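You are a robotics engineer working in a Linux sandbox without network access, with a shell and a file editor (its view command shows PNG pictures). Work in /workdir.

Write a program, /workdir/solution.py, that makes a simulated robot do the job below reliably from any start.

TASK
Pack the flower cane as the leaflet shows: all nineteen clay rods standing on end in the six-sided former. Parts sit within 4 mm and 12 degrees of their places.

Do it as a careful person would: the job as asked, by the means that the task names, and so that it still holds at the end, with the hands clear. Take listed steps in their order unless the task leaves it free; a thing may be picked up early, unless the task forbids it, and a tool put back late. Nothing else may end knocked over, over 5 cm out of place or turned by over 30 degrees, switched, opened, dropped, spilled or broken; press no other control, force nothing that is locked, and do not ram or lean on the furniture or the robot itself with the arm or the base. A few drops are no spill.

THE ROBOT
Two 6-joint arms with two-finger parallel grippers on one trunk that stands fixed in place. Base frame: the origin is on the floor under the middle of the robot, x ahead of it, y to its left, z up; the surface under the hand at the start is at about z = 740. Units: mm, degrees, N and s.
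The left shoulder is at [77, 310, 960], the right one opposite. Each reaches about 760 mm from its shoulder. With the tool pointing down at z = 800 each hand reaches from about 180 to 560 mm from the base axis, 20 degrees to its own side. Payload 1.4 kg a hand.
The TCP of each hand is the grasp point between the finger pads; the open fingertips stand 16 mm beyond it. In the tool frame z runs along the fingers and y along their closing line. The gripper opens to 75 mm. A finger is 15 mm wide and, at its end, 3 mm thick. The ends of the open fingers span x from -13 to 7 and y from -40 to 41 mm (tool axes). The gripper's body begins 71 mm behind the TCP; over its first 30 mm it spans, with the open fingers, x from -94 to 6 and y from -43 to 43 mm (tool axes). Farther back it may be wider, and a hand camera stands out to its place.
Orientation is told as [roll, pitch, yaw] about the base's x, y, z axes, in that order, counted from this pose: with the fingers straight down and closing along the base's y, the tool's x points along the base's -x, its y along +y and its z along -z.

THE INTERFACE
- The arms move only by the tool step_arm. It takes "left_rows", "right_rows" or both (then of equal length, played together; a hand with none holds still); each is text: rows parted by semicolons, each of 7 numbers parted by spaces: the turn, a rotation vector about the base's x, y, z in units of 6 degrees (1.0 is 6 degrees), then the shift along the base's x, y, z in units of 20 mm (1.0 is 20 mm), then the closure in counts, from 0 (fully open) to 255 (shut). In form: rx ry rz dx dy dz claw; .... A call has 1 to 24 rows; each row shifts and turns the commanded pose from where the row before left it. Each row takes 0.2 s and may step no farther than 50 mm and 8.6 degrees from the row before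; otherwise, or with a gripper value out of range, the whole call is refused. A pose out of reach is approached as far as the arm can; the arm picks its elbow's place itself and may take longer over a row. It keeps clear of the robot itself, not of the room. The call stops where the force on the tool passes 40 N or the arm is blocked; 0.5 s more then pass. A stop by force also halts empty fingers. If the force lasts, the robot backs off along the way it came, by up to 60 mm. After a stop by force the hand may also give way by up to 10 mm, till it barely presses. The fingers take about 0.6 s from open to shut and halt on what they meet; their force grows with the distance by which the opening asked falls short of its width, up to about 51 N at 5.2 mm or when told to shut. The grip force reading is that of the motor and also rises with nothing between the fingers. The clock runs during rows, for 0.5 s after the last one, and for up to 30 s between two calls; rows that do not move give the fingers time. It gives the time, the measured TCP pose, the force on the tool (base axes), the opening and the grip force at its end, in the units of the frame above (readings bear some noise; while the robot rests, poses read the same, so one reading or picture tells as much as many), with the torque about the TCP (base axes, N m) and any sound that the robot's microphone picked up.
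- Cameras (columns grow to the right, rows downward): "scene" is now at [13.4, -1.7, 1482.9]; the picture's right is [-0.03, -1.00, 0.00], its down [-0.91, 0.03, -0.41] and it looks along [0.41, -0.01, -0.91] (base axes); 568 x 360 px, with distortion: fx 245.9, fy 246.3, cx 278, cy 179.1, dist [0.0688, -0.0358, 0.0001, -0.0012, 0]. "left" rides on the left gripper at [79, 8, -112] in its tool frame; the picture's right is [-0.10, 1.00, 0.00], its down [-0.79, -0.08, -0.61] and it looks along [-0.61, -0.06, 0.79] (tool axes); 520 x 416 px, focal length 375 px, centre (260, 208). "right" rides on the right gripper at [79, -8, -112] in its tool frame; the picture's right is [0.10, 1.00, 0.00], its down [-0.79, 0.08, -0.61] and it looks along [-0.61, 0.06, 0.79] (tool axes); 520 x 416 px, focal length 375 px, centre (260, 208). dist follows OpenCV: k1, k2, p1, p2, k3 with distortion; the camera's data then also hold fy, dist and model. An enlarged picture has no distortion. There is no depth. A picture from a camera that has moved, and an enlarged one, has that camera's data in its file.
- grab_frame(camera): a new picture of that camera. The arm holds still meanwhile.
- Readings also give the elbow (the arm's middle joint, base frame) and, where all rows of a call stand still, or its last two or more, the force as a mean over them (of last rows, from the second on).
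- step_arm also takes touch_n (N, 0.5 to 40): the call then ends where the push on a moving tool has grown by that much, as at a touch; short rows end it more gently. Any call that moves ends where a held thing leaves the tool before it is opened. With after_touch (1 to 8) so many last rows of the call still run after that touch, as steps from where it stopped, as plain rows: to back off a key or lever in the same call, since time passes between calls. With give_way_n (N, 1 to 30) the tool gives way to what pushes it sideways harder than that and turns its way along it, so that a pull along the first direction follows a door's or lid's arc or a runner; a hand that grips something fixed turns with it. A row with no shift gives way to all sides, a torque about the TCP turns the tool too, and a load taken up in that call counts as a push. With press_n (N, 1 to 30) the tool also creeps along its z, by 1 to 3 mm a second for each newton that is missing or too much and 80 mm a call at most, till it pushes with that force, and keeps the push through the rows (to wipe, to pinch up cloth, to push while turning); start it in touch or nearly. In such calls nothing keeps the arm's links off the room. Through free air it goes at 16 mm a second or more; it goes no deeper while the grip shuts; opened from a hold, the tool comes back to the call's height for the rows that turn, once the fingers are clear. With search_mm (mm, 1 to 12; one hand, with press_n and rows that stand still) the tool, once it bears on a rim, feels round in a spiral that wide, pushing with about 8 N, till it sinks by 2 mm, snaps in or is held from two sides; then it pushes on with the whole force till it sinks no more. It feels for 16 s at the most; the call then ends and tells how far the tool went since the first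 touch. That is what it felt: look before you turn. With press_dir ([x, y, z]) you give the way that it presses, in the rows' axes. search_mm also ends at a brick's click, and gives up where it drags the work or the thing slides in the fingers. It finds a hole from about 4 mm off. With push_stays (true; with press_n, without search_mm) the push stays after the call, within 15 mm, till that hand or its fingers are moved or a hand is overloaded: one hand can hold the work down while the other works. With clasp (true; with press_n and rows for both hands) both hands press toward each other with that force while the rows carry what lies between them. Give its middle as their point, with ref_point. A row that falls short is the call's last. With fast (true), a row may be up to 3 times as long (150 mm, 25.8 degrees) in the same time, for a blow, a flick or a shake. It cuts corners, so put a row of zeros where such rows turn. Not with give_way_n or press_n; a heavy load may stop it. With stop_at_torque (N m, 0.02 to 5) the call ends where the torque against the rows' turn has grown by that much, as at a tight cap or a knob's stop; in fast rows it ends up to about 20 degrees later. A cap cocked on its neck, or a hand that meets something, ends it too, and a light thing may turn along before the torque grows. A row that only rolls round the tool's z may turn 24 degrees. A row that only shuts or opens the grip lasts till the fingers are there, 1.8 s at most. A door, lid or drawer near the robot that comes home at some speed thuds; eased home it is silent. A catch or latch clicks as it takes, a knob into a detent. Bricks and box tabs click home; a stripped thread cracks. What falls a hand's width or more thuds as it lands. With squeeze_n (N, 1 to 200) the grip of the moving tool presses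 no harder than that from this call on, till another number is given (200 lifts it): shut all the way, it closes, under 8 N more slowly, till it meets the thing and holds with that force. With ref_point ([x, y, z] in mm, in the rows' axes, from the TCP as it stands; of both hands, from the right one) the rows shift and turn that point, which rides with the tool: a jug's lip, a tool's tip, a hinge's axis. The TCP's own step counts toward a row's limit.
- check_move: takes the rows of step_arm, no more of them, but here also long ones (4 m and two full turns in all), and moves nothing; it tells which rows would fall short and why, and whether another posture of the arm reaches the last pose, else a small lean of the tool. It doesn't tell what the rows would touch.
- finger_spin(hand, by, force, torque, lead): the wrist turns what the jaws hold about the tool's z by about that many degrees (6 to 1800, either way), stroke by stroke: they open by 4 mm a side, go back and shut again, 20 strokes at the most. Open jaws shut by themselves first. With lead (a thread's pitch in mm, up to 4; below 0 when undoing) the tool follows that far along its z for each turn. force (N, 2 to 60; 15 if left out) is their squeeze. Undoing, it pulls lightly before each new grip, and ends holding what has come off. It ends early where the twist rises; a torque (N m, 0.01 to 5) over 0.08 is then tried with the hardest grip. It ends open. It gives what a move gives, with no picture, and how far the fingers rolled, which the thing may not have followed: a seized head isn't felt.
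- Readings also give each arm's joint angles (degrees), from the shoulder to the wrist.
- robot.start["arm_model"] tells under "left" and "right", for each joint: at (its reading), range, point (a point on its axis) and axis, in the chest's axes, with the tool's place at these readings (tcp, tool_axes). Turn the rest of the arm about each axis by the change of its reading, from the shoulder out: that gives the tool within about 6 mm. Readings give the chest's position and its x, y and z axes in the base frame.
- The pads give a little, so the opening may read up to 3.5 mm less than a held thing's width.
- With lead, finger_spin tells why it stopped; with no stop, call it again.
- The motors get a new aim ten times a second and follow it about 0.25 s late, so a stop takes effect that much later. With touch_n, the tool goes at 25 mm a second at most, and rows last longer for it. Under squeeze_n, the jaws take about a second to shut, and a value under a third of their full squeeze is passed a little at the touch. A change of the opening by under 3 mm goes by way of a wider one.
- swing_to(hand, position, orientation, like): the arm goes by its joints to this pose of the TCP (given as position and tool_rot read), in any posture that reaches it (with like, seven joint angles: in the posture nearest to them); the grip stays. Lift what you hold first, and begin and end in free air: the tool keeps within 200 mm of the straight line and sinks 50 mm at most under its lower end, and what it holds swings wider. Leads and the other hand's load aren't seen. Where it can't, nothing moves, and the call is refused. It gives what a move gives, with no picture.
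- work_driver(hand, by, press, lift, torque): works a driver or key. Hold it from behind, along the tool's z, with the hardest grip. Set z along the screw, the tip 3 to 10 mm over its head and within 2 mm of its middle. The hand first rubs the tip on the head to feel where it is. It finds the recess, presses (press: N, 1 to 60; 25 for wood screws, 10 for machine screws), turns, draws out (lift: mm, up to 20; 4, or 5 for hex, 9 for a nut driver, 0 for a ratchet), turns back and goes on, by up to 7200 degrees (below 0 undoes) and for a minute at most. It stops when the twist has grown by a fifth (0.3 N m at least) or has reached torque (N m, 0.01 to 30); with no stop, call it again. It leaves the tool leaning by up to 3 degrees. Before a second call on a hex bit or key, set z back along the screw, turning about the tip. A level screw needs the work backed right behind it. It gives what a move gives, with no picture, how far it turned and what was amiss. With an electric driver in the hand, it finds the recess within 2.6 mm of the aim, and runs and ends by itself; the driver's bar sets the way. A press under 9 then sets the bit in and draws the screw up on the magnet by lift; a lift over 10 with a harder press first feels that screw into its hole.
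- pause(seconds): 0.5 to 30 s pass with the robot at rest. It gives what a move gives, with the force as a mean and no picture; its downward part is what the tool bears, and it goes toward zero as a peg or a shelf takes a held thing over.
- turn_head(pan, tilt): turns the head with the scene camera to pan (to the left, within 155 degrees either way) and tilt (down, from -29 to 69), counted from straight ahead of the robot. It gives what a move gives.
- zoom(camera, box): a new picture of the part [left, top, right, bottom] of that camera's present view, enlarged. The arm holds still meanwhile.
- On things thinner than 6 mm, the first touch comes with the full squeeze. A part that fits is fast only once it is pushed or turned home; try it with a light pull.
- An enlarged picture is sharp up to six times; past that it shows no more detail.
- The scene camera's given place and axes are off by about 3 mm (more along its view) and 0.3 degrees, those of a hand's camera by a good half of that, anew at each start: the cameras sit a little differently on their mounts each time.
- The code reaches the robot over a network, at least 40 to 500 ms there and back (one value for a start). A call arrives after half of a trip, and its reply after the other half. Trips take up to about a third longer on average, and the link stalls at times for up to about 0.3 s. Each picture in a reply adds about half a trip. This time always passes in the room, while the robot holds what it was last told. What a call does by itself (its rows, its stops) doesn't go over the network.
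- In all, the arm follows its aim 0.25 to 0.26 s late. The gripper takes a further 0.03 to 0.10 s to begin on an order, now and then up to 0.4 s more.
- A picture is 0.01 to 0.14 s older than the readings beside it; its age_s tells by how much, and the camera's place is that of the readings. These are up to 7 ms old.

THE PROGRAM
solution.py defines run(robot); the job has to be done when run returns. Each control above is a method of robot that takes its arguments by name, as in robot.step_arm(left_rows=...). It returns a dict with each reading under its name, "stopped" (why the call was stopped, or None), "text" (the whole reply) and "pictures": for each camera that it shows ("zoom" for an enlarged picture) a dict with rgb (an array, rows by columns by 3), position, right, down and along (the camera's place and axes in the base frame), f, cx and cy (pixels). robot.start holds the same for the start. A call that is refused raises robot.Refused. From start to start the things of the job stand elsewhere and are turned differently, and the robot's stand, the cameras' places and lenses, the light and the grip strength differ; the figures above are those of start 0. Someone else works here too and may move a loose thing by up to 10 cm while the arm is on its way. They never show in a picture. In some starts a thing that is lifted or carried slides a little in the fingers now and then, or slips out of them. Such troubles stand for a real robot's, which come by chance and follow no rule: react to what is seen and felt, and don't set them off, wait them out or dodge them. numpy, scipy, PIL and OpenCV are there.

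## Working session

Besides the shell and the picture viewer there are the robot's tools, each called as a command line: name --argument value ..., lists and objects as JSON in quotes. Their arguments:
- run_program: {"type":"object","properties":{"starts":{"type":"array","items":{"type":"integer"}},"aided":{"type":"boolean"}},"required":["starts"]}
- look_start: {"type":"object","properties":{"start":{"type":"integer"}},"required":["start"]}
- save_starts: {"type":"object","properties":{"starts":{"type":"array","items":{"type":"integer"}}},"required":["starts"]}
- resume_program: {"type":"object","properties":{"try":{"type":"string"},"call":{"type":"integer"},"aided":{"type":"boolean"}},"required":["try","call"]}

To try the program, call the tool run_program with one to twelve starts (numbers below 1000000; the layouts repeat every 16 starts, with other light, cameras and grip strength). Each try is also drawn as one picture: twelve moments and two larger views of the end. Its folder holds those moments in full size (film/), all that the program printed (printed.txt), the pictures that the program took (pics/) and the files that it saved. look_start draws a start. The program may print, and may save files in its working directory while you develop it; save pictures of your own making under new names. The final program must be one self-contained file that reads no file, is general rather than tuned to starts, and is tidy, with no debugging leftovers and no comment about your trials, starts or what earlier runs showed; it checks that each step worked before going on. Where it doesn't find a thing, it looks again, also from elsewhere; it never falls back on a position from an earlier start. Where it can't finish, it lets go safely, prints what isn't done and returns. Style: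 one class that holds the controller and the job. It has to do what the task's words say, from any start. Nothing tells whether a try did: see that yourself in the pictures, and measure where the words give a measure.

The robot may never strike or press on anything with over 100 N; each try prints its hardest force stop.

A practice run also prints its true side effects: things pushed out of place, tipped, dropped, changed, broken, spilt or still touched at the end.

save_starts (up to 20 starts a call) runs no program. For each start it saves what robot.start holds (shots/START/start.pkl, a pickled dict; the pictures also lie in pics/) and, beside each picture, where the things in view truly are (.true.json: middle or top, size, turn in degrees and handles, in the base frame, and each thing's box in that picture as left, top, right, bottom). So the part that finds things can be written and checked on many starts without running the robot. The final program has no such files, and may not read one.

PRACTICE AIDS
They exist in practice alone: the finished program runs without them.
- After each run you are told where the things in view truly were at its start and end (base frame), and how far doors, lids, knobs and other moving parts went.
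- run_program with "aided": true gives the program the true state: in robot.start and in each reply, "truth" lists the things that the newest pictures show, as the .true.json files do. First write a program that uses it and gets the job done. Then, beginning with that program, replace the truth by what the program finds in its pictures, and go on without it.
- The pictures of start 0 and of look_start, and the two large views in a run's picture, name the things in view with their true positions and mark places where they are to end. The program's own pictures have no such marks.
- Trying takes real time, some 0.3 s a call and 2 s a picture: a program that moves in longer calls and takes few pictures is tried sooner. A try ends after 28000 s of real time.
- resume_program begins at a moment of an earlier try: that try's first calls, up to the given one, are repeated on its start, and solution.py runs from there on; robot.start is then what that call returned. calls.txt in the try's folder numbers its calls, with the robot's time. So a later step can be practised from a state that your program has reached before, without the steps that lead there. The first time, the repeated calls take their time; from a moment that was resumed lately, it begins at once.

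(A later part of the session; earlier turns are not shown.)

```bash
cd /workdir; sed -n 820,1173p src/d_job.py
```

```text
    # ------------------------------------------------------------ handling

    def take(self, slot, plan):
        """Looks at the planned rod from above and picks it up; across a lying one, the fingertips go down till
        they touch. Gives the plan that was followed, or None if the rod turns out to leave the fingers no room."""
        rod = plan.rod
        for _ in range(5):
            arm, goal = plan.arm, rod.pose @ plan.grip
            above = max(heights(rod.kind, rod.pose)[1], TILE_Z + 2 * HALF - 12) - carry(goal, FINGER[0])[:, 2].min()
            self.travel(arm, raised(goal, above + 10 + 2 * math.sqrt(doubt(arm, goal)[2, 2])), plan.gap)
            self.sight_rod(arm, rod)
            plan = self.plan(slot, [rod], hand_pose(arm))
            if not plan:
                return None
            goal = rod.pose @ plan.grip
            step = difference(goal, hand_pose(arm))
            in_line = np.linalg.norm(step[:2]) < 12 and np.linalg.norm(step[3:]) < 14
            if plan.arm is arm and in_line and abs(arm.gap - plan.gap) < 3:
                break
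        else:
            raise RuntimeError(f"the {rod.kind} rod can't be approached")
        above = max(heights(rod.kind, rod.pose)[1], TILE_Z + 2 * HALF - 12) - carry(goal, FINGER[0])[:, 2].min()
        level = pose(spin(2, math.degrees(math.atan2(-goal[0, 1], goal[1, 1]))), goal[:3, 3])
        self.resync(arm)
        self.settle(arm, make_aim(raised(goal, above + 5), raised(level, above + 5), 2.5, 1.5, 4, 1.5, 2, 1.5), 3)
        if stands(rod.pose) or abs(plan.grip[2, 1]) > .3:
            self.settle(arm, make_aim(goal, level, 1.6, 1.3, 1.1, 1.2, 2, 1.5), 4)
        else:
            self.settle(arm, make_aim(raised(goal, 6), raised(level, 6), 1.6, 1.6, 2, 1, 2, 1.5), 3, False)
            for rise in (1.5, -3.5):
                if arm.upthrust < TOUCH:
                    self.glide(arm, make_aim(raised(goal, rise), level, 1.6, 1.6, 1, 1, 2, 1.5), False)
        seat = invert(hand_pose(arm)) @ rod.pose
        self.jaws(arm, 0)
        self.log("  grip", arm.gap, round(plan.width, 1))  #D
        if not plan.width - 6 < arm.gap < plan.width + 4:
            raise RuntimeError(f"the fingers didn't close on the {rod.kind} rod")
        self.loose = [other for other in self.loose if other is not rod]
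        planned = invert(plan.grip)
        planned[[0, 2], 3] = seat[[0, 2], 3]
        arm.held = Record(kind=rod.kind, pose=planned, source=rod)
        self.reach(arm, raised(goal, 20), raised(goal, 45), stride=15)
        if not self.sight_held(arm, True):
            raise RuntimeError(f"the {rod.kind} rod can't be made out in the fingers")
        return plan

    def let_go(self, arm, gap):
        """Opens the fingers to this gap and lifts them clear."""
        hand, arm.held = hand_pose(arm), None
        self.jaws(arm, gap)
        self.reach(arm, raised(hand, 14), raised(hand, 32), stride=12)

    @staticmethod
    def held_grip(arm):
        return Record(poses=invert(arm.held.pose)[None], widths=np.array([arm.gap + .4]), costs=np.zeros(1))

    def set_down(self, arm, slot):
        """Puts the held rod on the table, turned so that it can be taken on toward its slot, or else as it hangs."""
        kind, source = arm.held.kind, arm.held.source
        frames, rests = self.stages(source, slot)
        for hanging in level_pose(0, np.arange(-40, 41, 20), (0, 0, 0)) @ arm.held.pose:
            rest = pose(hanging[:3, :3], -UP * heights(kind, pose(hanging[:3, :3]))[0])
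            rests.append((rest, np.full(len(frames), 50 + rest[2, 3]), (0,)))
        cost, _, place, rest = self.best_staging(arm, source, self.held_grip(arm), np.zeros(1), frames, rests)
        if not np.isfinite(cost):
            raise RuntimeError(f"there is nowhere to put the {kind} rod down")
        self.log("set down", place[:3, 3], round(cost, 1), "stands", stands(rest), "lean", np.linalg.norm(difference(place, rest)[3:]))  #D
        self.travel(arm, raised(place, 45) @ invert(arm.held.pose))
        self.check_held(arm, self.look(arm))
        self.settle(arm, make_aim(raised(place, 8) @ invert(arm.held.pose), raised(place, 8), 4, 4, 4, 1.5, 1.5, 2), 3)
        hand = hand_pose(arm)
        self.reach(arm, raised(hand, TABLE_Z - 2.5 - heights(kind, hand @ arm.held.pose)[0]), stride=4, free=False)
        now, then = (carry(T, RODS[kind].corners) for T in (hand_pose(arm) @ arm.held.pose, rest))
        self.loose.append(make_rod(kind, shift(*(now - then)[now[:, 2].argmin(), :2]) @ rest))
        self.let_go(arm, arm.gap + JAW_PLAY)
        return self.loose[-1]

    def steer(self, arm, place, frame, bounds, tries):
        """Brings the held rod, or else the hand, to a pose over the former, with a look before and after each
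        correction."""
        for turn in range(tries + 1):
            self.sight_all(arm)
            hand = place @ invert(arm.held.pose) if arm.held else place
            aim = make_aim(hand, frame, *np.multiply(bounds, 1 + .1 * turn))
            self.log("  steer", turn, self.miss(arm, aim) * aim.bounds)  #D
            if turn == tries or np.abs(self.miss(arm, aim)).max() <= 1:
                return
            self.settle(arm, aim, 3)

    def enter(self, arm, entry, room):
        """Lowers the held rod past its neighbours' tops. Tells whether it went in; if not, it is lifted off them."""
        def frame(place):
            return pose(spin(2, arm.reading[0]), place[:3, 3] - HALF * UP)

        over, inside = raised(entry, 2 * HALF + 5), raised(entry, 2 * HALF - 7)
        side = float(np.clip(.5 * room, .45, 1.1))
        self.steer(arm, over, frame(over), (3, side, 3, .9, 2, 1.2), 4)
        self.glide(arm, make_aim(inside @ invert(arm.held.pose), frame(inside), .6, 1, 1.5, 2, 1, 2), room > 1.8)
        self.sight_all(arm)
        left = difference(hand_pose(arm) @ arm.held.pose, inside)
        self.log("  entered", left)  #D
        if left[2] > 3.6:
            self.reach(arm, raised(hand_pose(arm), 9), stride=6)
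        return left[2] <= 3.6

    def seat(self, arm, slot, entry, place, room):
        """Lowers the held rod to where it is let go, pushing it outward. If it rides up or jams on the way, it is
        drawn back for another run."""
        def aim_at(T, bounds):
            return make_aim(T @ invert(arm.held.pose), T, *bounds)

        drop = self.slot_costs(arm, slot, self.held_grip(arm))[2][0]
        low, place = raised(entry, drop + 5), raised(place, drop)
        bounds, high = np.array((*SEATING[slot.kind][1:], 1.4, 1.5, 1.5, 1.5)), False
        for turn in range(7):
            if high or turn in (0, 3):
                self.glide(arm, aim_at(low, (1, 1, 1.5, 1.5, 1.5, 1.5)), room > 1.8 and not turn)
                self.glide(arm, aim_at(place, bounds), False)
            else:
                self.settle(arm, aim_at(place, bounds), 2, False)
            self.sight_all(arm)
            miss = self.miss(arm, aim_at(place, bounds))
            self.log("  steer", turn, miss * bounds)  #D
            high = miss[2] * bounds[2] < -2.2
            if not high and (turn >= 5 or np.abs(miss).max() <= 1 + .14 * turn):
                return
        raise RuntimeError(f"the {slot.kind} rod doesn't go down")

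    def insert(self, arm, slot):
        """Lowers the held rod where its slot has room, seats it and lets it go. Tells whether the grip allowed that."""
        self.resync(arm)
        for attempt in range(14):
            grip = self.held_grip(arm)
            cost, place, _ = (value[0] for value in self.slot_costs(arm, slot, grip))
            if not (np.isfinite(cost) and 3.5 < grip_depths(grip)[0] < (17 if slot.kind == "filler" else 12)):
                return False
            entry, room, seat = self.way_in(slot, place)
            self.log("insert cost %.1f drop %.1f room %.1f" % (cost, _, room), (invert(place) @ entry)[:2, 3], (invert(place) @ seat)[:2, 3])  #D
            if not attempt:
                self.travel(arm, raised(entry, 2 * HALF + 12) @ invert(arm.held.pose))
            if self.enter(arm, entry, room):
                break
        else:
            raise RuntimeError(f"the {slot.kind} rod doesn't go in")
        self.seat(arm, slot, entry, seat, room)
        T = hand_pose(arm) @ arm.held.pose
        self.log("  release", difference(invert(place) @ T, np.eye(4)), "depth", grip_depths(self.held_grip(arm)))  #D
        slot.rod = make_rod(slot.kind, pose(spin(2, heading(T)), (*T[:2, 3], FLOOR_Z + HALF)))
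        self.let_go(arm, arm.gap + TIGHT_PLAY)
        self.inspect(arm, self.packed())
        return True

    def unpack(self, slot):
        """From now on the rod in this slot counts as a loose one."""
        self.loose.append(slot.rod)
        slot.rod = None

    def touch(self, slot, arm, goal, gap):
        """Brings the fingers down to a packed rod; open ones then close across it."""
        place = self.former @ slot.place
        frame = pose(place[:3, :3], goal[:3, 3])
        self.travel(arm, raised(goal, 24), gap)
        self.resync(arm)
        self.steer(arm, raised(goal, 17), raised(frame, 17), (1.2, 1.2, 3, 1.5, 1.5, 1.5), 2)
        self.glide(arm, make_aim(goal, frame, .6, 1, 1, 2, 2, 2), False)
        if gap:
            self.settle(arm, make_aim(goal, frame, .9, 2, 1.5, 2, 2, 2), 2, False)
            self.jaws(arm, 0)
            self.log("  pinched", arm.gap, self.miss(arm, make_aim(goal, frame, 1, 1, 1, 1, 1, 1)))  #D
            slot.rod.pose = place
        slot.rod.sure = False

    def lift_out(self, slot):
        """Puts a packed petal on the table together with the filler behind it, since no finger fits between the two.
        Tells whether there was room for that. It weighs as several setbacks."""
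        behind = min(self.slots[:6], key=lambda other: apart(other.place, slot.place))
        cost, arm, goal, gap = self.plan_pinch(slot)
        self.log("MEND lift out", round(heading(slot.place)), np.array(self.offset(slot)), arm.side, "cost %.1f" % cost)  #D
        if cost > 9 or not behind.rod:
            return False
        self.setbacks += 3
        self.touch(slot, arm, goal, gap)
        if abs(arm.gap - PINCHES["petal"][1]) > 5:
            raise RuntimeError("the fingers didn't close on the petal rod and its filler")
        hand, beside = hand_pose(arm), invert(behind.place) @ slot.place
        arm.held = Record(kind="filler", pose=invert(hand) @ behind.rod.pose, source=behind.rod)
        slot.rod, slot.mends, behind.rod = None, 0, None
        self.reach(arm, raised(hand, 20), raised(hand, 45), stride=8)
        if not self.sight_held(arm, True):
            raise RuntimeError("the filler rod can't be made out in the fingers")
        filler = self.set_down(arm, behind)
        self.loose.append(make_rod("petal", filler.pose @ beside))
        self.review(self.packed())
        return True

    def mend(self, slot):
        """Rights a packed rod that sits badly. Where there is room, it is taken out and put in anew. Else the
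        fingers close across it, centred on where it belongs; or, if it stands high or that hasn't helped, they
        press it down. A petal that is turned too far for that, or is still far off after it, is lifted out."""
        slot.mends += 1
        high = heights(slot.kind, slot.rod.pose)[0] > FLOOR_Z + 3
        if slot.kind in ("filler", "leaf") and slot.mends < 3 and (plan := self.plan_removal(slot)) and plan.direct:
            self.log("MEND repack", slot.kind, round(heading(slot.place)), np.array(self.offset(slot)))  #D
            self.unpack(slot)
            self.fill(slot)
            return
        past_mending = abs(self.offset(slot)[4]) > 35 or (slot.mends == MENDS and self.fault(slot, True) > 1)
        if slot.kind == "petal" and past_mending and self.lift_out(slot):
            return
        press = high != (slot.mends == 3) or slot.kind == "centre"
        cost, arm, goal, gap = self.plan_tamp(slot) if press else self.plan_pinch(slot)
        if cost <= 9:
            self.log("MEND", slot.kind, round(heading(slot.place)), np.array(self.offset(slot)), arm.side, "cost %.1f gap %.1f" % (cost, gap), (invert(self.former @ slot.place) @ goal)[:3, 3], "tilt %.0f" % np.degrees(np.arcsin(-goal[2, 0])))  #D
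            self.touch(slot, arm, goal, gap)
            self.let_go(arm, min(gap, arm.gap + TIGHT_PLAY))
            self.inspect(arm, self.packed())

    # ------------------------------------------------------------ the job as a whole

    def tidy(self):
        """Makes sure that nothing has strayed into the former and that the packed rods sit well. One that can't
        be righted in its slot is to be taken out again."""
        while True:
            self.review([slot for slot in self.packed() if not slot.rod.sure])
            self.search_former({slot.kind for slot in self.packed() + self.open_slots()})
            faulty = [slot for slot in self.packed() if slot.rod.sure and self.fault(slot) > 1 and slot.mends < MENDS]
            if not faulty:
                break
            self.mend(max(faulty, key=self.fault))
        for slot in self.packed():
            if tilt_of(slot.rod.pose) > 12 or apart(slot.rod.pose, self.former @ slot.place) > 6:
                self.unpack(slot)
                slot.mends = 0

    def make_room(self, rods):
        """Puts away a rod that stands in the way of these, even a packed one if they have fallen into the former."""
        def distance(other):
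            return min(apart(other.pose, rod.pose) for rod in rods)

        homes = [(rod, None) for rod in self.loose]
        if self.in_former(rods[0]):
            homes += [(slot.rod, slot) for slot in self.packed()]
        for other, home in sorted(homes, key=lambda pair: distance(pair[0])):
            if 0 < distance(other) < 80:
                slot = home or self.empty_slot(other.kind)
                plan = self.plan_removal(home) if home else self.plan(slot, [other])
                self.log("MEND room", other.kind, bool(home), bool(plan))  #D
                if plan:
                    if home:
                        self.unpack(home)
                    if plan := self.take(slot, plan):
                        self.set_down(plan.arm, slot)
                        return
                elif home and home.kind == "petal" and self.lift_out(home):
                    return
        raise RuntimeError(f"no {rods[0].kind} rod can be taken")

    def fill(self, slot):
        """Brings a rod to the slot, by way of the table where one grip won't do. It stays on the table if rods
        that come before it had to be taken out."""
        rods = [rod for rod in self.stock(slot.kind) if self.in_former(rod)] or self.stock(slot.kind)
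        if not rods:
            raise RuntimeError(f"a {slot.kind} rod isn't found")
        for _ in range(14):
            plan = self.plan(slot, rods)
            if not plan:
                self.make_room(rods)
            elif plan := self.take(slot, plan):
                due = self.open_slots()[0].kind == slot.kind
                if due and plan.direct and self.insert(plan.arm, slot):
                    return
                rods = [self.set_down(plan.arm, slot)]
                if not due:
                    return
        raise RuntimeError(f"the {slot.kind} rod can't be brought to its place")

    def free_hands(self):
        """Brings the hands back empty into free air after a step that went wrong. Fingers that are shut on
        something open only where it rests."""
        for arm in self.arms:
            if arm.held and heights(arm.held.kind, hand_pose(arm) @ arm.held.pose)[0] < TABLE_Z + 3:
                arm.held = None
            if arm.claw == 255 and arm.gap > EMPTY_GAP and not arm.held:
                self.jaws(arm, arm.gap + TIGHT_PLAY)
            rise = FLOOR_Z + 85 - hand_pose(arm)[2, 3]
            if rise > 0:
                self.lift(arm, min(rise, 40))
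            if arm.gap < EMPTY_GAP:
                arm.held = None
            if arm.held:
                self.sight_held(arm, False)
                self.set_down(arm, self.empty_slot(arm.held.kind))

    def pack(self):
        """Takes stock of the table and the former, packs what is left, and looks the whole cane over."""
        self.survey()
        for arm in self.arms:
            if not arm.calibrated:
                self.calibrate(arm)
        self.review(self.packed())
        self.search_former(KINDS)
        self.tidy()
        while self.open_slots() and self.setbacks < SETBACKS:
            slot = self.next_slot()
            if not self.stock(slot.kind):
                self.search_table(slot.kind)
            self.fill(slot)
            if not self.open_slots():
                self.review(self.packed())
            self.tidy()

    def attempt(self, *steps):
        """Runs the steps and tells whether they went through. A setback is noted, with where the hands were."""
        try:
            for step in steps:
                step()
            return True
        except (RuntimeError, ValueError, self.robot.Refused) as trouble:
            print(f"Setback: {trouble}.")
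            self.log("TROUBLE", trouble)  #D
            self.setbacks += 1
            for arm in self.arms:
                if not arm.parked:
                    arm.failures.append(hand_pose(arm))
            return False

    def report(self):
        """Prints what isn't done."""
        undone = []
        for slot in self.slots:
            if not slot.rod:
                undone.append(f"{slot.kind} not packed")
            elif not slot.rod.sure:
                undone.append(f"{slot.kind} not made out in its place")
            elif math.hypot(*self.offset(slot)[:3]) > 4 or math.hypot(*self.offset(slot)[3:]) > 12:
                undone.append(f"{slot.kind} out of its place")
        counts = [f"{undone.count(fault)} x {fault}" for fault in dict.fromkeys(undone)]
        print("Not done: " + "; ".join(counts) + "." if undone else "All nineteen rods stand in their places.")
        self.log("final", np.array([self.offset(s) for s in self.packed()] + [(0, 0, 0, 0, 0)]).__abs__().max(0), "mends", sum(s.mends for s in self.slots), "setbacks", self.setbacks)  #D

    def run(self):
        for arm in self.arms:
            self.resync(arm)
        while self.setbacks < SETBACKS and not self.attempt(self.free_hands, self.pack):
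            pass
        for _ in range(4):
            if self.attempt(self.free_hands, self.withdraw):
                break
        self.report()


def run(robot):
    CanePacker(robot).run()
```

```bash
cd /workdir; cat src/a_geo.py
```

```text
"""Packs the flower cane: six fillers, six leaves, six petals and the centre, on end in the former.

The head's camera finds the former and the rods. The hands' cameras then measure each rod before it is
taken, as it is held and once it is packed, and they correct the arms' readings against the former. A
rod that lies, or is turned so that one grip won't do, is first put down on the table and taken anew.

Units are mm and degrees. A pose is a 4 x 4 matrix. The hand frame has the tool's axes and its
origin midway between the fingertips.
"""
import itertools
import math
from types import SimpleNamespace as Record

import cv2
import numpy as np
from scipy.spatial import ConvexHull
from scipy.spatial.transform import Rotation

# ---------------------------------------------------------------- poses

UP = np.array([0., 0., 1.])


def pose(rotation=None, position=(0., 0., 0.)):
    rotation = np.eye(3) if rotation is None else np.asarray(rotation)
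    T = np.zeros(np.broadcast_shapes(rotation.shape[:-2], np.shape(position)[:-1]) + (4, 4))
    T[..., :3, :3], T[..., :3, 3], T[..., 3, 3] = rotation, position, 1
    return T


def shift(x=0., y=0., z=0.):
    return pose(None, (x, y, z))


def spin(axis, degrees):
    """Rotation matrices about the x (0), y (1) or z (2) axis."""
    a = np.radians(degrees)
    i, j = (axis + 1) % 3, (axis + 2) % 3
    R = np.zeros(np.shape(a) + (3, 3))
    R[..., axis, axis] = 1
    R[..., i, i] = R[..., j, j] = np.cos(a)
    R[..., j, i], R[..., i, j] = np.sin(a), -np.sin(a)
    return R


def turned(vector):
    return Rotation.from_rotvec(vector, degrees=True).as_matrix()


def turn_of(R):
    return Rotation.from_matrix(R).as_rotvec(degrees=True)


def invert(T):
    Rt = np.swapaxes(T[..., :3, :3], -1, -2)
    return pose(Rt, -(Rt @ T[..., :3, 3:])[..., 0])


def carry(T, points):
    return points @ np.swapaxes(T[..., :3, :3], -1, -2) + (T[..., None, :3, 3] if T.ndim > 2 else T[:3, 3])


def difference(A, B):
    """The shift and the turn that take pose B to pose A."""
    return np.concatenate([A[..., :3, 3] - B[..., :3, 3],
                           turn_of(A[..., :3, :3] @ np.swapaxes(B[..., :3, :3], -1, -2))], -1)


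def nudged(T, step):
    return pose(turned(step[..., 3:]) @ T[..., :3, :3], T[..., :3, 3] + step[..., :3])


def heading(T):
    return math.degrees(math.atan2(T[1, 0] - T[0, 1], T[0, 0] + T[1, 1]))


def unit(v):
    return v / np.maximum(np.linalg.norm(v, axis=-1, keepdims=True), 1e-9)


def apart(A, B):
    """Level distance between two poses."""
    return np.linalg.norm(A[..., :2, 3] - B[..., :2, 3], axis=-1)


# ---------------------------------------------------------------- shapes

OUTLINE, CREASE, PRINT = range(3)
KINDS = ("filler", "leaf", "petal", "centre")
NO_CLAY = len(KINDS)
TABLE_Z, TILE_Z, FLOOR_Z = 740., 746., 748.
HALF, CHAMFER = 17., 1.2
WALL_INNER, WALL_OUTER, WALL_HEIGHT, PLATE = 45.2, 53.1, 15.85, 74.6
CARD_HEIGHT, CARD_LEAN = 304., 26.


def normals(polygon):
    sides = np.roll(polygon, -1, 0) - polygon
    return unit(np.c_[sides[:, 1], -sides[:, 0]])


def inset(polygon, by):
    n = normals(polygon)
    m = np.roll(n, 1, 0)
    return polygon - by * (n + m) / (1 + (n * m).sum(1))[:, None]


def bevelled(polygon, by=.53):
    along = unit(np.roll(polygon, -1, 0) - polygon)
    return np.stack([polygon - by * np.roll(along, 1, 0), polygon + by * along], 1).reshape(-1, 2)


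def mirrored(half):
    half = np.array(half, float)
    other = half[::-1] * [1, -1]
    return np.vstack([half, other[other[:, 1] != 0]])


def regular(radius, count):
    return radius * spin(2, np.arange(count) * 360 / count)[:, :2, 0]


def dotted(polygon, step):
    """Points all round a polygon."""
    return np.vstack([np.linspace(a, b, math.ceil(np.linalg.norm(b - a) / step), endpoint=False)
                      for a, b in zip(polygon, np.roll(polygon, -1, 0))])


def at_height(polygon, z):
    return np.c_[polygon, np.full(len(polygon), z)]


def prism(polygon, low, high):
    return np.vstack([at_height(polygon, low), at_height(polygon, high)])


def box(low, high):
    return np.array(list(itertools.product(*zip(low, high))), float)


def faces(corners):
    planes = ConvexHull(corners).equations
    return planes[np.unique(planes.round(3), axis=0, return_index=True)[1]]


def edge_marks(a, b, face1, face2, side, sort, step, trim=0.):
    """Points on an edge. A row holds the point, the edge's direction, the normals of its two faces,
    the direction to its outer (or brighter) side, and its sort."""
    length = np.linalg.norm(b - a)
    count = max(1, round((length - 2 * trim) / step))
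    spots = length / 2 + (np.arange(count) - (count - 1) / 2) * (length - 2 * trim) / count
    return [np.r_[a + unit(b - a) * s, unit(b - a), face1, face2, side, sort] for s in spots]


def shape(marks, solids, clay=NO_CLAY, **more):
    """A thing that can be tracked. Its marks also name their clay and the solid that they lie on."""
    tags = np.tile([clay, -1 if clay == NO_CLAY else 0], (len(marks), 1))
    return Record(marks=np.c_[np.array(marks), tags], solids=solids, **more)


def former_shape():
    inner, outer = (regular(a / math.cos(math.pi / 6), 6) for a in (WALL_INNER, WALL_OUTER))
    h, c = WALL_HEIGHT, 1.5
    marks, solids = [], []
    for i in range(6):
        ends = [i, (i + 1) % 6]
        wall = np.vstack([outer[ends], inner[ends[::-1]]])
        solids.append(faces(np.vstack([prism(wall, 0, h - c), at_height(inset(wall, c), h)])))
        for ring, sign in ((outer, 1), (inner, -1)):
            n = sign * spin(2, 60 * i + 30)[:, 0]
            a, b = at_height(ring[ends], 0)
            slope, low, top = unit(n + UP), UP * (h - c), UP * h - n * c
            marks += edge_marks(a, b, n, -UP, n, OUTLINE, 2.5, 2)
            marks += edge_marks(a + low, b + low, n, slope, n, CREASE, 2.5, 2)
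            marks += edge_marks(a + top, b + top, slope, UP, n, OUTLINE, 2.5, 3)
    w = PLATE - .3
    for R in spin(2, np.arange(4) * 90):
        marks += edge_marks(R @ [w, -w, -.3], R @ [w, w, -.3], R[:, 0], UP, R[:, 0], OUTLINE, 3, 4)
    return shape(marks, solids, skin=at_height(np.vstack([dotted(inner, 5), dotted(outer, 5)]), h))


def rod_shape(kind, section, grips, rests, lines=(), rings=()):
    """A rod about its middle, with +x outward in the cane. Lines (ends, half width) are dark, and rings
    (middle, radius, +1 if bright inside) are printed on both ends. A grip is (closing direction, x, y,
    cost); a rest is the direction of a side that the rod can lie on."""
    waist, cap = section, inset(section, CHAMFER)
    if len(section) < 12:
        waist, cap = bevelled(waist), bevelled(cap)
    n = at_height(normals(waist), 0)
    marks = []
    for i, corner in enumerate(at_height(waist, 0)):
        reach = UP * (HALF - CHAMFER)
        marks += edge_marks(corner - reach, corner + reach, n[i - 1], n[i], n[i - 1] + n[i], OUTLINE, 1.8, .5)
    for end in (UP, -UP):
        low, top = at_height(waist, end[2] * (HALF - CHAMFER)), at_height(cap, end[2] * HALF)
        for i in range(len(waist)):
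            j, slope = (i + 1) % len(waist), unit(n[i] + end)
            if np.linalg.norm(low[j] - low[i]) > 1.5:
                marks += edge_marks(low[i], low[j], n[i], slope, n[i] + slope, OUTLINE, 1.8, .3)
                marks += edge_marks(top[i], top[j], slope, end, slope + end, OUTLINE, 1.8, .3)
        for x0, y0, x1, y1, width in lines:
            for flip in (1, -1) if y1 else (1,):
                a, b = at_height([(x0, flip * y0), (x1, flip * y1)], end[2] * HALF)
                for side in np.outer((1, -1), np.cross(UP, unit(b - a))):
                    marks += edge_marks(a + side * width, b + side * width, end, end, side, PRINT, 1.8)
        for x, y, radius, bright in rings:
            for R in spin(2, np.arange(12) * 30):
                point = [x, y, 0] + end * HALF + radius * R[:, 0]
                marks.append(np.r_[point, R[:, 1], end, end, -bright * R[:, 0], PRINT])
    corners = np.vstack([prism(waist, CHAMFER - HALF, HALF - CHAMFER), prism(cap, -HALF, HALF)])
    skin = np.vstack([at_height(dotted(waist, 4), z) for z in (-HALF, -6, 6, HALF)]
                     + [prism(.4 * section, -HALF, HALF)])
    return shape(marks, [faces(prism(section, -HALF, HALF))], KINDS.index(kind),
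                 section=waist, corners=corners, skin=skin, grips=grips, rests=rests)


FORMER = former_shape()
RODS = {
    "filler": rod_shape(
        "filler", mirrored([(7.21, 22.72), (-7.21, 6.39)]),
        grips=[(0, 0, 0, 0), (90, 6.8, 0, 3)], rests=[0, 180, 138.6, -138.6],
        rings=[(3.14, 9.05, 2.04, 1), (3.14, -9.05, 2.04, 1), (-2.01, 0, 2.04, 1)]),
    "leaf": rod_shape(
        "leaf", mirrored([(13.47, 1.954), (-7.56, 9.02), (-13.47, 0)]),
        grips=[(0, 0, 0, 0), (71.4, -4, -.8, .3), (-71.4, -4, .8, .3)], rests=[71.4, -71.4, 146.8, -146.8],
        lines=[(-9, 0, 10.5, 0, .42)] + [(5.389 * k - 9.97, 1.2, 5.389 * k - 10.755 + .655 * y, y, .337)
                                         for k, y in enumerate((6, 4.8, 3.4, 2.1))]),
    "petal": rod_shape(
        "petal", mirrored([(9.63, 6.31), (0.01, 11.15), (-9.63, 5.59)]),
        grips=[(0, 0, 0, 0), (61.6, 0, .2, .3), (-61.6, 0, -.2, .3)], rests=[0, 180, 63.3, -63.3, 120, -120],
        lines=[(-6.87, 0, 3.6, 0, .28), (-6.87, 1.7, 2.13, 3.05, .28), (-6.87, 3.5, .43, 6.08, .28)]),
    "centre": rod_shape(
        "centre", regular(9.66, 24),
        grips=[(a, 0, 0, 0) for a in range(0, 180, 15)], rests=[0],
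        rings=[(0, 0, 2.65, -1), (0, 0, 5.37, 1), (0, 0, 7.27, -1)]),
}
END_OVER_END = pose(spin(0, 180))


def joined(parts):
    """One rigid shape from (shape, pose) pairs."""
    marks, solids = [], []
    for part, T in parts:
        m = part.marks.copy()
        m[:, :15] = (m[:, :15].reshape(-1, 3) @ T[:3, :3].T).reshape(-1, 15)
        m[:, :3] += T[:3, 3]
        m[m[:, 17] >= 0, 17] += len(solids)
        marks.append(m)
        solids += [planes @ invert(T) for planes in part.solids]
    return Record(marks=np.vstack(marks), solids=solids)


def resting(kind, side, yaw=0., x=0., y=0., ground=0.):
    """The pose of a rod that stands on end (side is None) or lies on the side in that direction."""
    R = spin(2, yaw) if side is None else spin(2, yaw) @ spin(1, 90) @ spin(2, -side)
    return pose(R, (x, y, ground - (RODS[kind].corners @ R[2]).min()))


def stands(T):
    return abs(T[2, 2]) > .9


def right_way_up(T):
    return T @ END_OVER_END if T[2, 2] < 0 else T


def tilt_of(T):
    return math.degrees(math.acos(min(abs(T[2, 2]), 1)))


def heights(kind, T):
    """The lowest and the highest point of a rod."""
    z = carry(T, RODS[kind].corners)[:, 2]
    return z.min(), z.max()


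# The hand: the pad's outline (x, z), and the convex pieces of a finger, the body and the camera.
PAD = np.array([(5.5, 0), (-5.5, 0), (-16.7, -13.4), (-23.3, -26), (7.4, -26)])
FINGER = [np.array([(x, y, z) for x, z in PAD for y in (0, 3.2 - .18 * z)]),
          np.vstack([box((-23.3, 0, -26), (7.4, 7.9, -26)), box((-41, 0, -58), (10, 28, -58))]),
          np.vstack([box((-41, 0, -58), (10, 28, -58)), box((-56, 0, -86), (10, 30, -86))])]
BODY = [box((-95, -45, -116), (8, 45, -84)), box((-95, -52, -220), (25, 52, -116))]
CAMERA = box((-24, -24, -30), (24, 24, 2))


def finger_corners(gap):
    return [(piece + [0, gap / 2, 0]) * [1, sign, 1] for piece in FINGER for sign in (1, -1)]


def fingers_shape(gap):
    """The edges that the dark fingertips show to the hand's camera."""
    edges = [((5.5, 0, 0), (-5.5, 0, 0), (0, -1, 0)), ((-5.5, 0, 0), (-16.7, 0, -13.4), (0, -1, 0)),
             ((5.5, 3.1, -1), (5, 7.6, -24), (0, 1, 0)), ((5.5, 0, 0), (5.5, 1, 0), (1, 0, 1))]
    marks, facing = [], unit(np.array([1., 0, -1]))
    for sign, (a, b, side) in itertools.product((1, -1), np.array(edges, float)):
        flip, out = np.array([1, sign, 1]), np.array([0, gap / 2, 0])
        marks += edge_marks((a + out) * flip, (b + out) * flip, facing, facing, side * flip, PRINT, 1.5)
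    return shape(marks, [])


def slot_poses():
    """Where each rod belongs in the former's frame, in the leaflet's order."""
    rings = (("filler", 37.5, 30, 6), ("leaf", 37.4, 0, 6), ("petal", 20.2, 30, 6), ("centre", 0, 0, 1))
    return [(kind, pose(spin(2, first + 60 * k)) @ shift(radius, 0, HALF))
            for kind, radius, first, count in rings for k in range(count)]


def room_around(kind, T, others, offsets):
    """The free play of an upright rod at T, shifted by each offset along its own x and y, among the
    other (kind, pose) rods and the walls. All poses are in the former's frame."""
    def outline(k, P):
        return carry(P, at_height(RODS[k].section, 0))[:, :2]

    own, moves = outline(kind, T), offsets @ T[:2, :2].T
    walls = normals(regular(1, 6))
    room = (WALL_INNER - (own @ walls.T).max(0) - moves @ walls.T).min(1)
    for other in itertools.starmap(outline, others):
        sense = [np.sign(np.linalg.det([p[1] - p[0], p[2] - p[1]])) for p in (own, other)]
        axes = np.vstack([sense[0] * normals(own), -sense[1] * normals(other)])
        room = np.minimum(room, ((other @ axes.T).min(0) - (own @ axes.T).max(0) - moves @ axes.T).max(1))
    return room
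```

```bash
cd /workdir; cat src/c_kin.py; cat tmp/replay.py; cat tmp/t_508.py; cat tmp/exp_base.py; cat src/z_dev.py; ls runs | tail -20
```

```text
# ---------------------------------------------------------------- arms

FINGERS_DOWN = np.diag([-1., 1., -1.])
WRIST_TO_TCP, TCP_TO_TIPS = np.array([44, 0, 166.3]), np.array([1, 0, 14.5])
UPPER_ARM, FOREARM, WRIST_LINK = np.array([0, 0, 264.]), np.array([245, 0, 60.]), np.array([0, 0, -74.])
JOINT_LIMITS = np.array([[-140, -88, -88, -178, -88, -118], [140, 118, 85, -2, 88, 118]])

# Outlying points of the hand, each with the x or the z that it needs to stay off the robot's own stand.
OUTLIERS = np.array([(0, 0, 0, 205, 850), (79, 0, -126, 190, 840), (-95, 40, -86, 178, 880), (-95, -40, -86, 178, 880),
                     (0, 55, -86, 178, 880), (0, -55, -86, 178, 880)], float)

# How far each link stays behind its command when it goes up or down, the least step that it makes without
# sticking, and the lag over which its gear winds up.
USUAL_LAG = np.array([[.54, 1.27, .76, .62, .74, .6], [-.56, -1.68, -1., -.67, -.8, -.61]])
LEAST_STEP = np.array([.3, .8, .9, 1., .7, .7])
GEAR_PLAY = np.array([.2, 1.3, .5, .5, .42, .42])
IN_PLANE = np.array([0, 1, 1, 1, 0, 0])

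# What the readings don't tell: joint zeros, sag, wind-up of the gears, the place of the arm's base and
# of its hand, and a remainder that holds only near the present posture.
ZERO, SAG, WINDUP = slice(0, 6), slice(6, 10), slice(10, 16)
BASE, MOUNT, NEARBY = slice(16, 19), slice(19, 25), slice(25, 31)
USUAL_ERRORS = np.r_[np.zeros(10), .178, .08, .02, .01, .088, .062, np.zeros(15)]
ERROR_SPREAD = np.r_[1.2, 1.2, 1.5, 2, 2, 2.5, 1, 1, 3, 3, .03, .03, .03, .03, .03, .03, 9, 9, 3,
                     3, 3, 3, 1.5, 1.5, 1.5, 1.5, 1.5, 1.5, .3, .3, .3]


def forward(arm, joints):
    """The TCP's pose at these joint angles, and the levers of the hand's weight about joints 2 to 5."""
    q = np.moveaxis(joints, -1, 0)
    R1 = spin(2, q[0])
    R2, R3, R4 = (R1 @ spin(1, a) for a in np.cumsum(q[1:4], 0))
    R = R4 @ spin(0, q[4]) @ spin(2, q[5]) @ FINGERS_DOWN
    p2 = arm.shoulder + 20 * R1[..., 0]
    p3 = p2 + R2 @ UPPER_ARM
    p4 = p3 + R3 @ FOREARM
    wrist = p4 + R4 @ WRIST_LINK
    mass = wrist + R @ [10., 0, 60]
    axles = ((R1[..., 1], p2), (R1[..., 1], p3), (R1[..., 1], p4), (R4[..., 0], wrist))
    levers = np.stack([np.cross(mass - point, axis)[..., 2] for axis, point in axles], -1)
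    return pose(R, wrist + R @ WRIST_TO_TCP), levers / 400


def inverse(arm, T):
    """The joint angles for a pose of the TCP, and the elbow's bend, which is 0 out of reach."""
    w = T[..., :3, 3] - T[..., :3, :3] @ WRIST_TO_TCP - arm.shoulder
    swing = np.degrees(np.arctan2(w[..., 1], w[..., 0]))
    M = spin(2, -swing) @ T[..., :3, :3] @ FINGERS_DOWN
    pitch = np.arctan2(M[..., 0, 2], M[..., 2, 2])
    r = np.hypot(w[..., 0], w[..., 1]) - 20 - WRIST_LINK[2] * np.sin(pitch)
    z = w[..., 2] - WRIST_LINK[2] * np.cos(pitch)
    a, b = UPPER_ARM[2], np.linalg.norm(FOREARM)
    bend = np.arccos(np.clip((r * r + z * z - a * a - b * b) / (2 * a * b), -1, 1))
    lean = np.arctan2(r, z) - np.arctan2(b * np.sin(bend), a + b * np.cos(bend))
    elbow = bend - math.atan2(FOREARM[0], FOREARM[2])
    side, roll = -np.arcsin(np.clip(M[..., 1, 2], -1, 1)), np.arctan2(M[..., 1, 0], M[..., 1, 1])
    return np.stack([swing, *np.degrees([lean, elbow, pitch - lean - elbow, side, roll])], -1), np.degrees(bend)


def sagging(arm, joints, errors):
    bent = np.zeros(np.broadcast_shapes(joints.shape, errors[..., ZERO].shape))
    bent[..., 1:5] = errors[..., SAG] * forward(arm, joints)[1]
    return errors[..., ZERO] + bent


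def mounting(errors):
    return nudged(shift(*TCP_TO_TIPS), errors[..., MOUNT])


def displacement(errors):
    step = errors[..., NEARBY].copy()
    step[..., :3] += errors[..., BASE]
    return step


def link_angles(arm, errors=None):
    """Where the links stand: the motors are ahead of them by the gears' wind-up."""
    errors = arm.errors if errors is None else errors
    return arm.reading - errors[..., WINDUP] * arm.wound


def loading(arm, links):
    """How the joints' friction compares with the usual: the second joint's grows with the arm's reach."""
    return np.r_[1, .1 + .93 * forward(arm, links)[1][0], np.ones(4)]


def hand_pose(arm, links=None, errors=None):
    """The true pose of the hand, as far as it is known."""
    errors = arm.errors if errors is None else errors
    links = link_angles(arm, errors) if links is None else links
    return nudged(forward(arm, links + sagging(arm, links, errors))[0] @ mounting(errors), displacement(errors))


def tool_pose(arm, H):
    back = displacement(arm.errors)
    return pose(turned(-back[3:]) @ H[..., :3, :3], H[..., :3, 3] - back[:3]) @ invert(mounting(arm.errors))


def links_for(arm, H):
    true = inverse(arm, tool_pose(arm, H))[0]
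    return true - sagging(arm, true - sagging(arm, true, arm.errors), arm.errors)


def strain(arm, H):
    """How awkward these hand poses are for the arm: infinite where it can't work at them."""
    joints, bend = inverse(arm, tool_pose(arm, H))
    joints = joints - arm.errors[ZERO]
    spare = np.minimum(joints - JOINT_LIMITS[0], JOINT_LIMITS[1] - joints).min(-1)
    room = (carry(H, OUTLIERS[:, :3])[..., ::2] - OUTLIERS[:, 3:]).max(-1).min(-1)
    cost = ((np.maximum(56 - bend, 0) / 12) ** 2 + (np.maximum(14 - spare, 0) / 6) ** 2 + (joints[..., 4] / 60) ** 2
            + (np.maximum(38 - room, 0) / 10) ** 2)
    return np.where((bend > 25) & (spare > 4) & (room > 20), cost, np.inf)


def sensitivity(arm, T):
    """How a thing that the hand's camera sees at T would move with each of the arm's errors."""
    relative = invert(hand_pose(arm)) @ T
    return difference(hand_pose(arm, errors=arm.errors + 1e-2 * np.eye(len(arm.errors))) @ relative, T).T / 1e-2


def doubt(arm, T):
    """The covariance of a pose that is measured with the hand's camera."""
    J = sensitivity(arm, T)
    return J @ arm.spread @ J.T


def hand_solids(arm, gap):
    """The hand's convex pieces, with how much more room than the fingertips each needs."""
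    pieces = finger_corners(gap) + BODY + [carry(arm.camera, CAMERA)]
    return list(zip(pieces, (0, 0, 2, 2, 4, 4, 5, 5, 5)))


def clearance(solids, poses, points, ground):
    """The room between the hand, at each of these poses, and the points and the ground."""
    room = np.full(len(poses), 30.)
    local = carry(invert(poses), points)
    for corners, extra in solids:
        floor = ground if extra < 4 else TILE_Z + 3
        room = np.minimum(room, carry(poses, corners)[..., 2].min(1) - floor - extra + 1.5)
        i, j = np.nonzero(((local > corners.min(0) - 30) & (local < corners.max(0) + 30)).all(2))
        planes = faces(corners)
        np.minimum.at(room, i, (local[i, j] @ planes[:, :3].T + planes[:, 3]).max(1) - extra)
    return room


def level_pose(yaw, tilt, position):
    """A hand whose fingers close level, across the yaw, and lean toward it by the tilt."""
    return pose(spin(2, yaw) @ spin(1, -np.asarray(tilt, float)) @ FINGERS_DOWN, position)


def lean_cost(H):
    """A hand that leans far sees less, above all when it leans away from its camera."""
    tilt = np.degrees(np.arcsin(np.clip(-H[..., 2, 0], -1, 1)))
    return (np.maximum(tilt - 10, 0) / 25) ** 2 + (np.maximum(-tilt, 0) / 22) ** 2


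def grips_on(rod):
    """Every way to take a rod as it rests: the hand's poses in the rod's frame, with widths and costs. A lying
    rod is taken across or by its ends; a filler across only if its thin wings are off the ground."""
    body, T = RODS[rod.kind], rod.pose
    corners, axis = carry(T, body.corners), T[:3, 2]
    top = corners[:, 2].max()
    if stands(T):
        corners = corners[corners[:, 2] > T[2, 3]]
        depth = 11. if rod.kind == "filler" else 8.
        to_top = 13 * np.sign(axis[2]) * axis
        ways = [(T[:3, :3] @ spin(2, angle)[:, 0], carry(T, np.array([x, y, 0])) + to_top, depth, cost)
                for angle, x, y, cost in body.grips]
    else:
        off_ground = 1. if rod.kind in ("filler", "leaf") else 2.5
        depth = top - (corners[:, 2] - axis[2] * body.corners[:, 2]).min() - off_ground
        wings = carry(T, np.array([(7., 22, 0), (7, -22, 0)]))[:, 2].min() - corners[:, 2].min()
        ways = [(np.cross(UP, axis), T[:3, 3] + along * axis, depth - along * axis[2], 0) for along in (-9, -4, 4, 9)
                if rod.kind != "filler" or wings + along * axis[2] > 7]
        ways.append((axis, T[:3, 3], top - T[2, 3] + 2, 1 if abs(axis[2]) < .45 else 6))
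    tilts = np.arange(-45, 56, 5)
    pad = np.insert(np.vstack([dotted(PAD * s + (1 - s) * PAD.mean(0), 1) for s in (1, .8, .6)]), 1, 0, axis=1)
    pads = carry(level_pose(0, tilts, (0, 0, 0)), pad)
    lowest = pads[..., 2].min(1)
    poses, widths, costs = [], [], []
    for (closing, middle, depth, cost), sign in itertools.product(ways, (1, -1)):
        used = pads[..., 2] < lowest[:, None] + min(depth, 10)
        ahead = (pads[..., 0] * used).sum(1) / used.sum(1)
        across = sign * unit(closing * [1, 1, 0])
        span, front = corners @ across, np.cross(across, UP)
        middle = (middle + across * ((span.max() + span.min()) / 2 - middle @ across)) * [1, 1, 0]
        tips = middle - np.outer(ahead, front) + np.outer(top - depth - lowest, UP)
        poses.append(invert(T) @ level_pose(math.degrees(math.atan2(front[1], front[0])), tilts, tips))
        widths += [np.ptp(span)] * len(tilts)
        costs += [cost] * len(tilts)
    return Record(poses=np.vstack(poses), widths=np.array(widths), costs=np.array(costs, float))


def grip_depths(grips):
    """How far the fingers reach down past the top of an upright rod."""
    return HALF - carry(grips.poses, FINGER[0])[..., 2].min(-1)
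import sys,glob,os,json
os.system('python build.py 19 tmp/sol.py');exec(open('tmp/sol.py').read())
from PIL import Image
def picture(run,n):
    f=glob.glob('runs/%s/pics/%03d_*.png'%(run,n))[0]
    p=json.load(open(f[:-3]+'json'));p['rgb']=np.array(Image.open(f).convert('RGB'));return p
class Fake:
    Refused=KeyError
    def __init__(s,start): s.start=pickle.load(open('shots/%d/start.pkl'%start,'rb'));s.calls=[]
    def zoom(s,camera,**k): return {'pictures':{'zoom':s.pic,camera:s.pic}}
    grab_frame=zoom
def new_job(start,former,packed):
    j=Dev(Fake(start));j.snapshot=lambda:0;j.draw=lambda *a:0;j.L=[]
    j.log=lambda *a:print('   ',*[np.round(x,2) if isinstance(x,(float,np.ndarray)) else x for x in a])
    j.former=pose(None,(*former,FLOOR_Z))
    for i in packed:
        s=j.slots[i];s.rod=make_rod(s.kind,j.former@s.place);s.rod.sure=True
    return j
def at(j,arm,pic,gap):
    j.robot.pic=pic;arm.gap=gap
    cam=make_view(pic,np.ones(3)).pose
    st=j.robot.start;a=j.make_arm(arm.side,arm.sign)
    tcp=cam@invert(a.camera)@invert(shift(*TCP_TO_TIPS))
    new=inverse(arm,tcp)[0];j.forget(arm,difference(tcp,forward(arm,arm.reading)[0]));arm.reading=new
exec(open('tmp/replay.py').read())
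R='042_start508'
j=new_job(508,(465,-100),range(12));arm=j.arms[1]
for n,gap in ((502,45),(504,45)):
    at(j,arm,picture(R,n),gap);j.sight_former(arm,j.look(arm))
at(j,arm,picture(R,511),36);print(len(j.inspect(arm,j.packed())))
for s in j.packed():print(s.kind,round(heading(s.place)),np.round(j.offset(s),1),round(j.fault(s),2))
s=j.slots[13];s.rod=make_rod('petal',j.former@s.place)
at(j,arm,picture(R,535),19);j.sight_former(arm,j.look(arm))
at(j,arm,picture(R,539),28)
import copy
ff=fit_packed
def fit_packed(view,kind,T,place,others):
    f=ff(view,kind,T,place,others);print('  fit',kind,round(heading(place)),round(f.support,2),f.count,f.visible,difference(f.pose,place).round(1));return f
print(len(j.inspect(arm,j.packed())))
for s in j.packed():print(s.kind,round(heading(s.place)),np.round(j.offset(s),1),round(j.fault(s),2))

import os


def setup(robot, centre=(465, 50), empty=()):
    global RNG, LOG
    LOG = open('log.txt', 'w')
    rec = Recorder(robot); pics = {}
    for c in ('scene', 'left', 'right'):
        r = robot.grab_frame(camera=c); pics[c] = r['pictures'][c]
    rec.start = dict(robot.start); rec.start.update({k: v for k, v in r.items() if k != 'pictures'}); rec.start['pictures'] = pics
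    RNG = np.random.default_rng(1)
    job = Dev(rec); job.snaps = []
    job.former = pose(None, (*centre, FLOOR_Z))
    for i, slot in enumerate(job.slots):
        if i not in empty:
            slot.rod = make_rod(slot.kind, job.former @ slot.place)
    for arm in job.arms:
        arm.claw = int(round(255 * (1 - arm.gap / 75)))
    return job, rec


def show(job, slot, tag):
    print(len(job.robot.calls), tag, slot.rod.sure, np.round(job.offset(slot), 1), flush=True)


def finish(job, rec):
    pickle.dump((rec.start, rec.calls, job.moves, job.snaps), open('log.pkl', 'wb'))


import pickle, time, traceback, os
np.set_printoptions(precision=2, suppress=True, linewidth=220)


class Recorder:
    def __init__(s, robot):
        s._r = robot; s.start = robot.start; s.Refused = robot.Refused; s.calls = []
    def __getattr__(s, name):
        def call(**k):
            r = getattr(s._r, name)(**k)
            s.calls.append((name, k, {a: ({c: {x: y for x, y in p.items() if x != 'rgb'} for c, p in b.items()} if a == 'pictures' else b) for a, b in r.items()}))
            return r
        return call


class Dev(CanePacker):
    moves = []; time = 0; drawn = 0; mended = 0
    def log(s, *a):
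        print('%d %.0f' % (len(s.robot.calls), s.time), *[round(float(x), 2) if isinstance(x, float) else x for x in a], flush=True, file=LOG)
        if str(a[0]).startswith(('final', 'MEND', 'INJ')): print(len(s.robot.calls), *a[:6], flush=True)
    def draw(s, view, thing, T, others=()):
        Tc = invert(view.pose) @ T
        m = visible_marks(view, thing, Tc, [p @ view.pose for p in others])
        im = np.uint8(255 * (view.image / 255) ** .8)
        if len(m):
            sp, ac = projected(view, m, Tc); o, t = find_edges(view, m, sp, ac, 2)
            for p, a, b in zip(sp, o, t): cv2.circle(im, np.int32(p + .5), 1, (0, 255, 0) if abs(a) < .9 and b > 0 else (255, 0, 0), -1)
        os.makedirs('dbg', exist_ok=True); s.drawn += 1
        cv2.imwrite('dbg_%04d_%d.jpg' % (len(s.robot.calls), s.drawn), im[..., ::-1])
    def open_slots(s):
        if sum(x.rod is not None for x in s.slots) >= LIMIT: return []
        return super().open_slots()
    def cross(s, arm, goal, gap=None):
        s.inject = arm.held is not None and RNG.random() < INJECT
        return super().cross(arm, goal, gap)
    def move(s, arm, waypoints, **k):
        if getattr(s, 'inject', False):
            s.inject = False
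            path = s.route(arm, waypoints, 20); n = int(len(path) * RNG.uniform(.03, .6)) or 1
            super().move(arm, path[:n][::-1][::4][::-1], **k)
            s.log('INJECT drop', arm.held.kind, (hand_pose(arm) @ arm.held.pose)[:3, 3])
            s.jaws(arm, arm.gap + 12); s.jaws(arm, 0)
            raise RuntimeError('injected slip')
        return super().move(arm, waypoints, **k)
    def snapshot(s):
        s.snaps.append((len(s.robot.calls), pickle.dumps({k: v for k, v in s.__dict__.items() if k not in ('robot', 'snaps')})))
    def look(s, *a, **k):
        s.snapshot(); return super().look(*a, **k)


def run(robot):
    global RNG, LOG
    LOG = open('log.txt', 'w')
    t0 = time.time(); rec = Recorder(robot)
    if not all(c in robot.start.get('pictures', {}) for c in ('scene', 'left', 'right')):
        pics = {}
        for c in ('scene', 'left', 'right'):
            r = robot.grab_frame(camera=c); pics[c] = r['pictures'][c]
        rec.start = dict(robot.start); rec.start.update({k: v for k, v in r.items() if k != 'pictures'}); rec.start['pictures'] = pics
        print(sorted(rec.start))
    RNG = np.random.default_rng(int(rec.start['pictures']['scene']['rgb'].sum()) + SALT)
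    job = Dev(rec); job.snaps = []
    try:
        job.run()
    except BaseException:
        traceback.print_exc(file=__import__('sys').stdout)
    pickle.dump((rec.start, rec.calls, job.moves, job.snaps), open('log.pkl', 'wb'))
    print('wall %.0f cpu %.0f' % (time.time() - t0, time.process_time()))
040_start409
040_start410
040_start411
040_start412
040_start413
040_start414
040_start415
041_start412
042_start496
042_start497
042_start498
042_start499
042_start501
042_start504
042_start505
042_start506
042_start507
042_start508
042_start510
042_start524
```

```bash
cd /workdir; cat tmp/ends.py; python tmp/ends.py 042; ls runs/042_start499 | head; cat runs/042_start499/printed.txt | head -20
```

```text
import sys,glob,os
from PIL import Image, ImageDraw
runs=sorted(glob.glob('runs/%s_*'%sys.argv[1]))
W,H=450,360
im=Image.new('RGB',(W*4,H*((len(runs)+3)//4)))
for i,r in enumerate(runs):
    f=sorted(glob.glob(r+'/pics/*_zoom.png'),key=lambda f:int(os.path.basename(f).split('_')[0]))[-1]
    p=Image.open(f).convert('RGB').resize((W,H));ImageDraw.Draw(p).text((5,5),r+' '+os.path.basename(f),fill=(255,0,0))
    im.paste(p,((i%4)*W,(i//4)*H))
im.save('tmp/a.png')
calls.txt
film
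film.png
pics
printed.txt
solution.py
Setback: no leaf rod can be taken.
Setback: no leaf rod can be taken.
Setback: no leaf rod can be taken.
Setback: no leaf rod can be taken.
Setback: no leaf rod can be taken.
Setback: no leaf rod can be taken.
Setback: no leaf rod can be taken.
Setback: no leaf rod can be taken.
Setback: no leaf rod can be taken.
Setback: no leaf rod can be taken.
Setback: no leaf rod can be taken.
Setback: no leaf rod can be taken.
Setback: no leaf rod can be taken.
Setback: no leaf rod can be taken.
Setback: no leaf rod can be taken.
Setback: no leaf rod can be taken.
Setback: no leaf rod can be taken.
Setback: no leaf rod can be taken.
Setback: no leaf rod can be taken.
Setback: no leaf rod can be taken.
```

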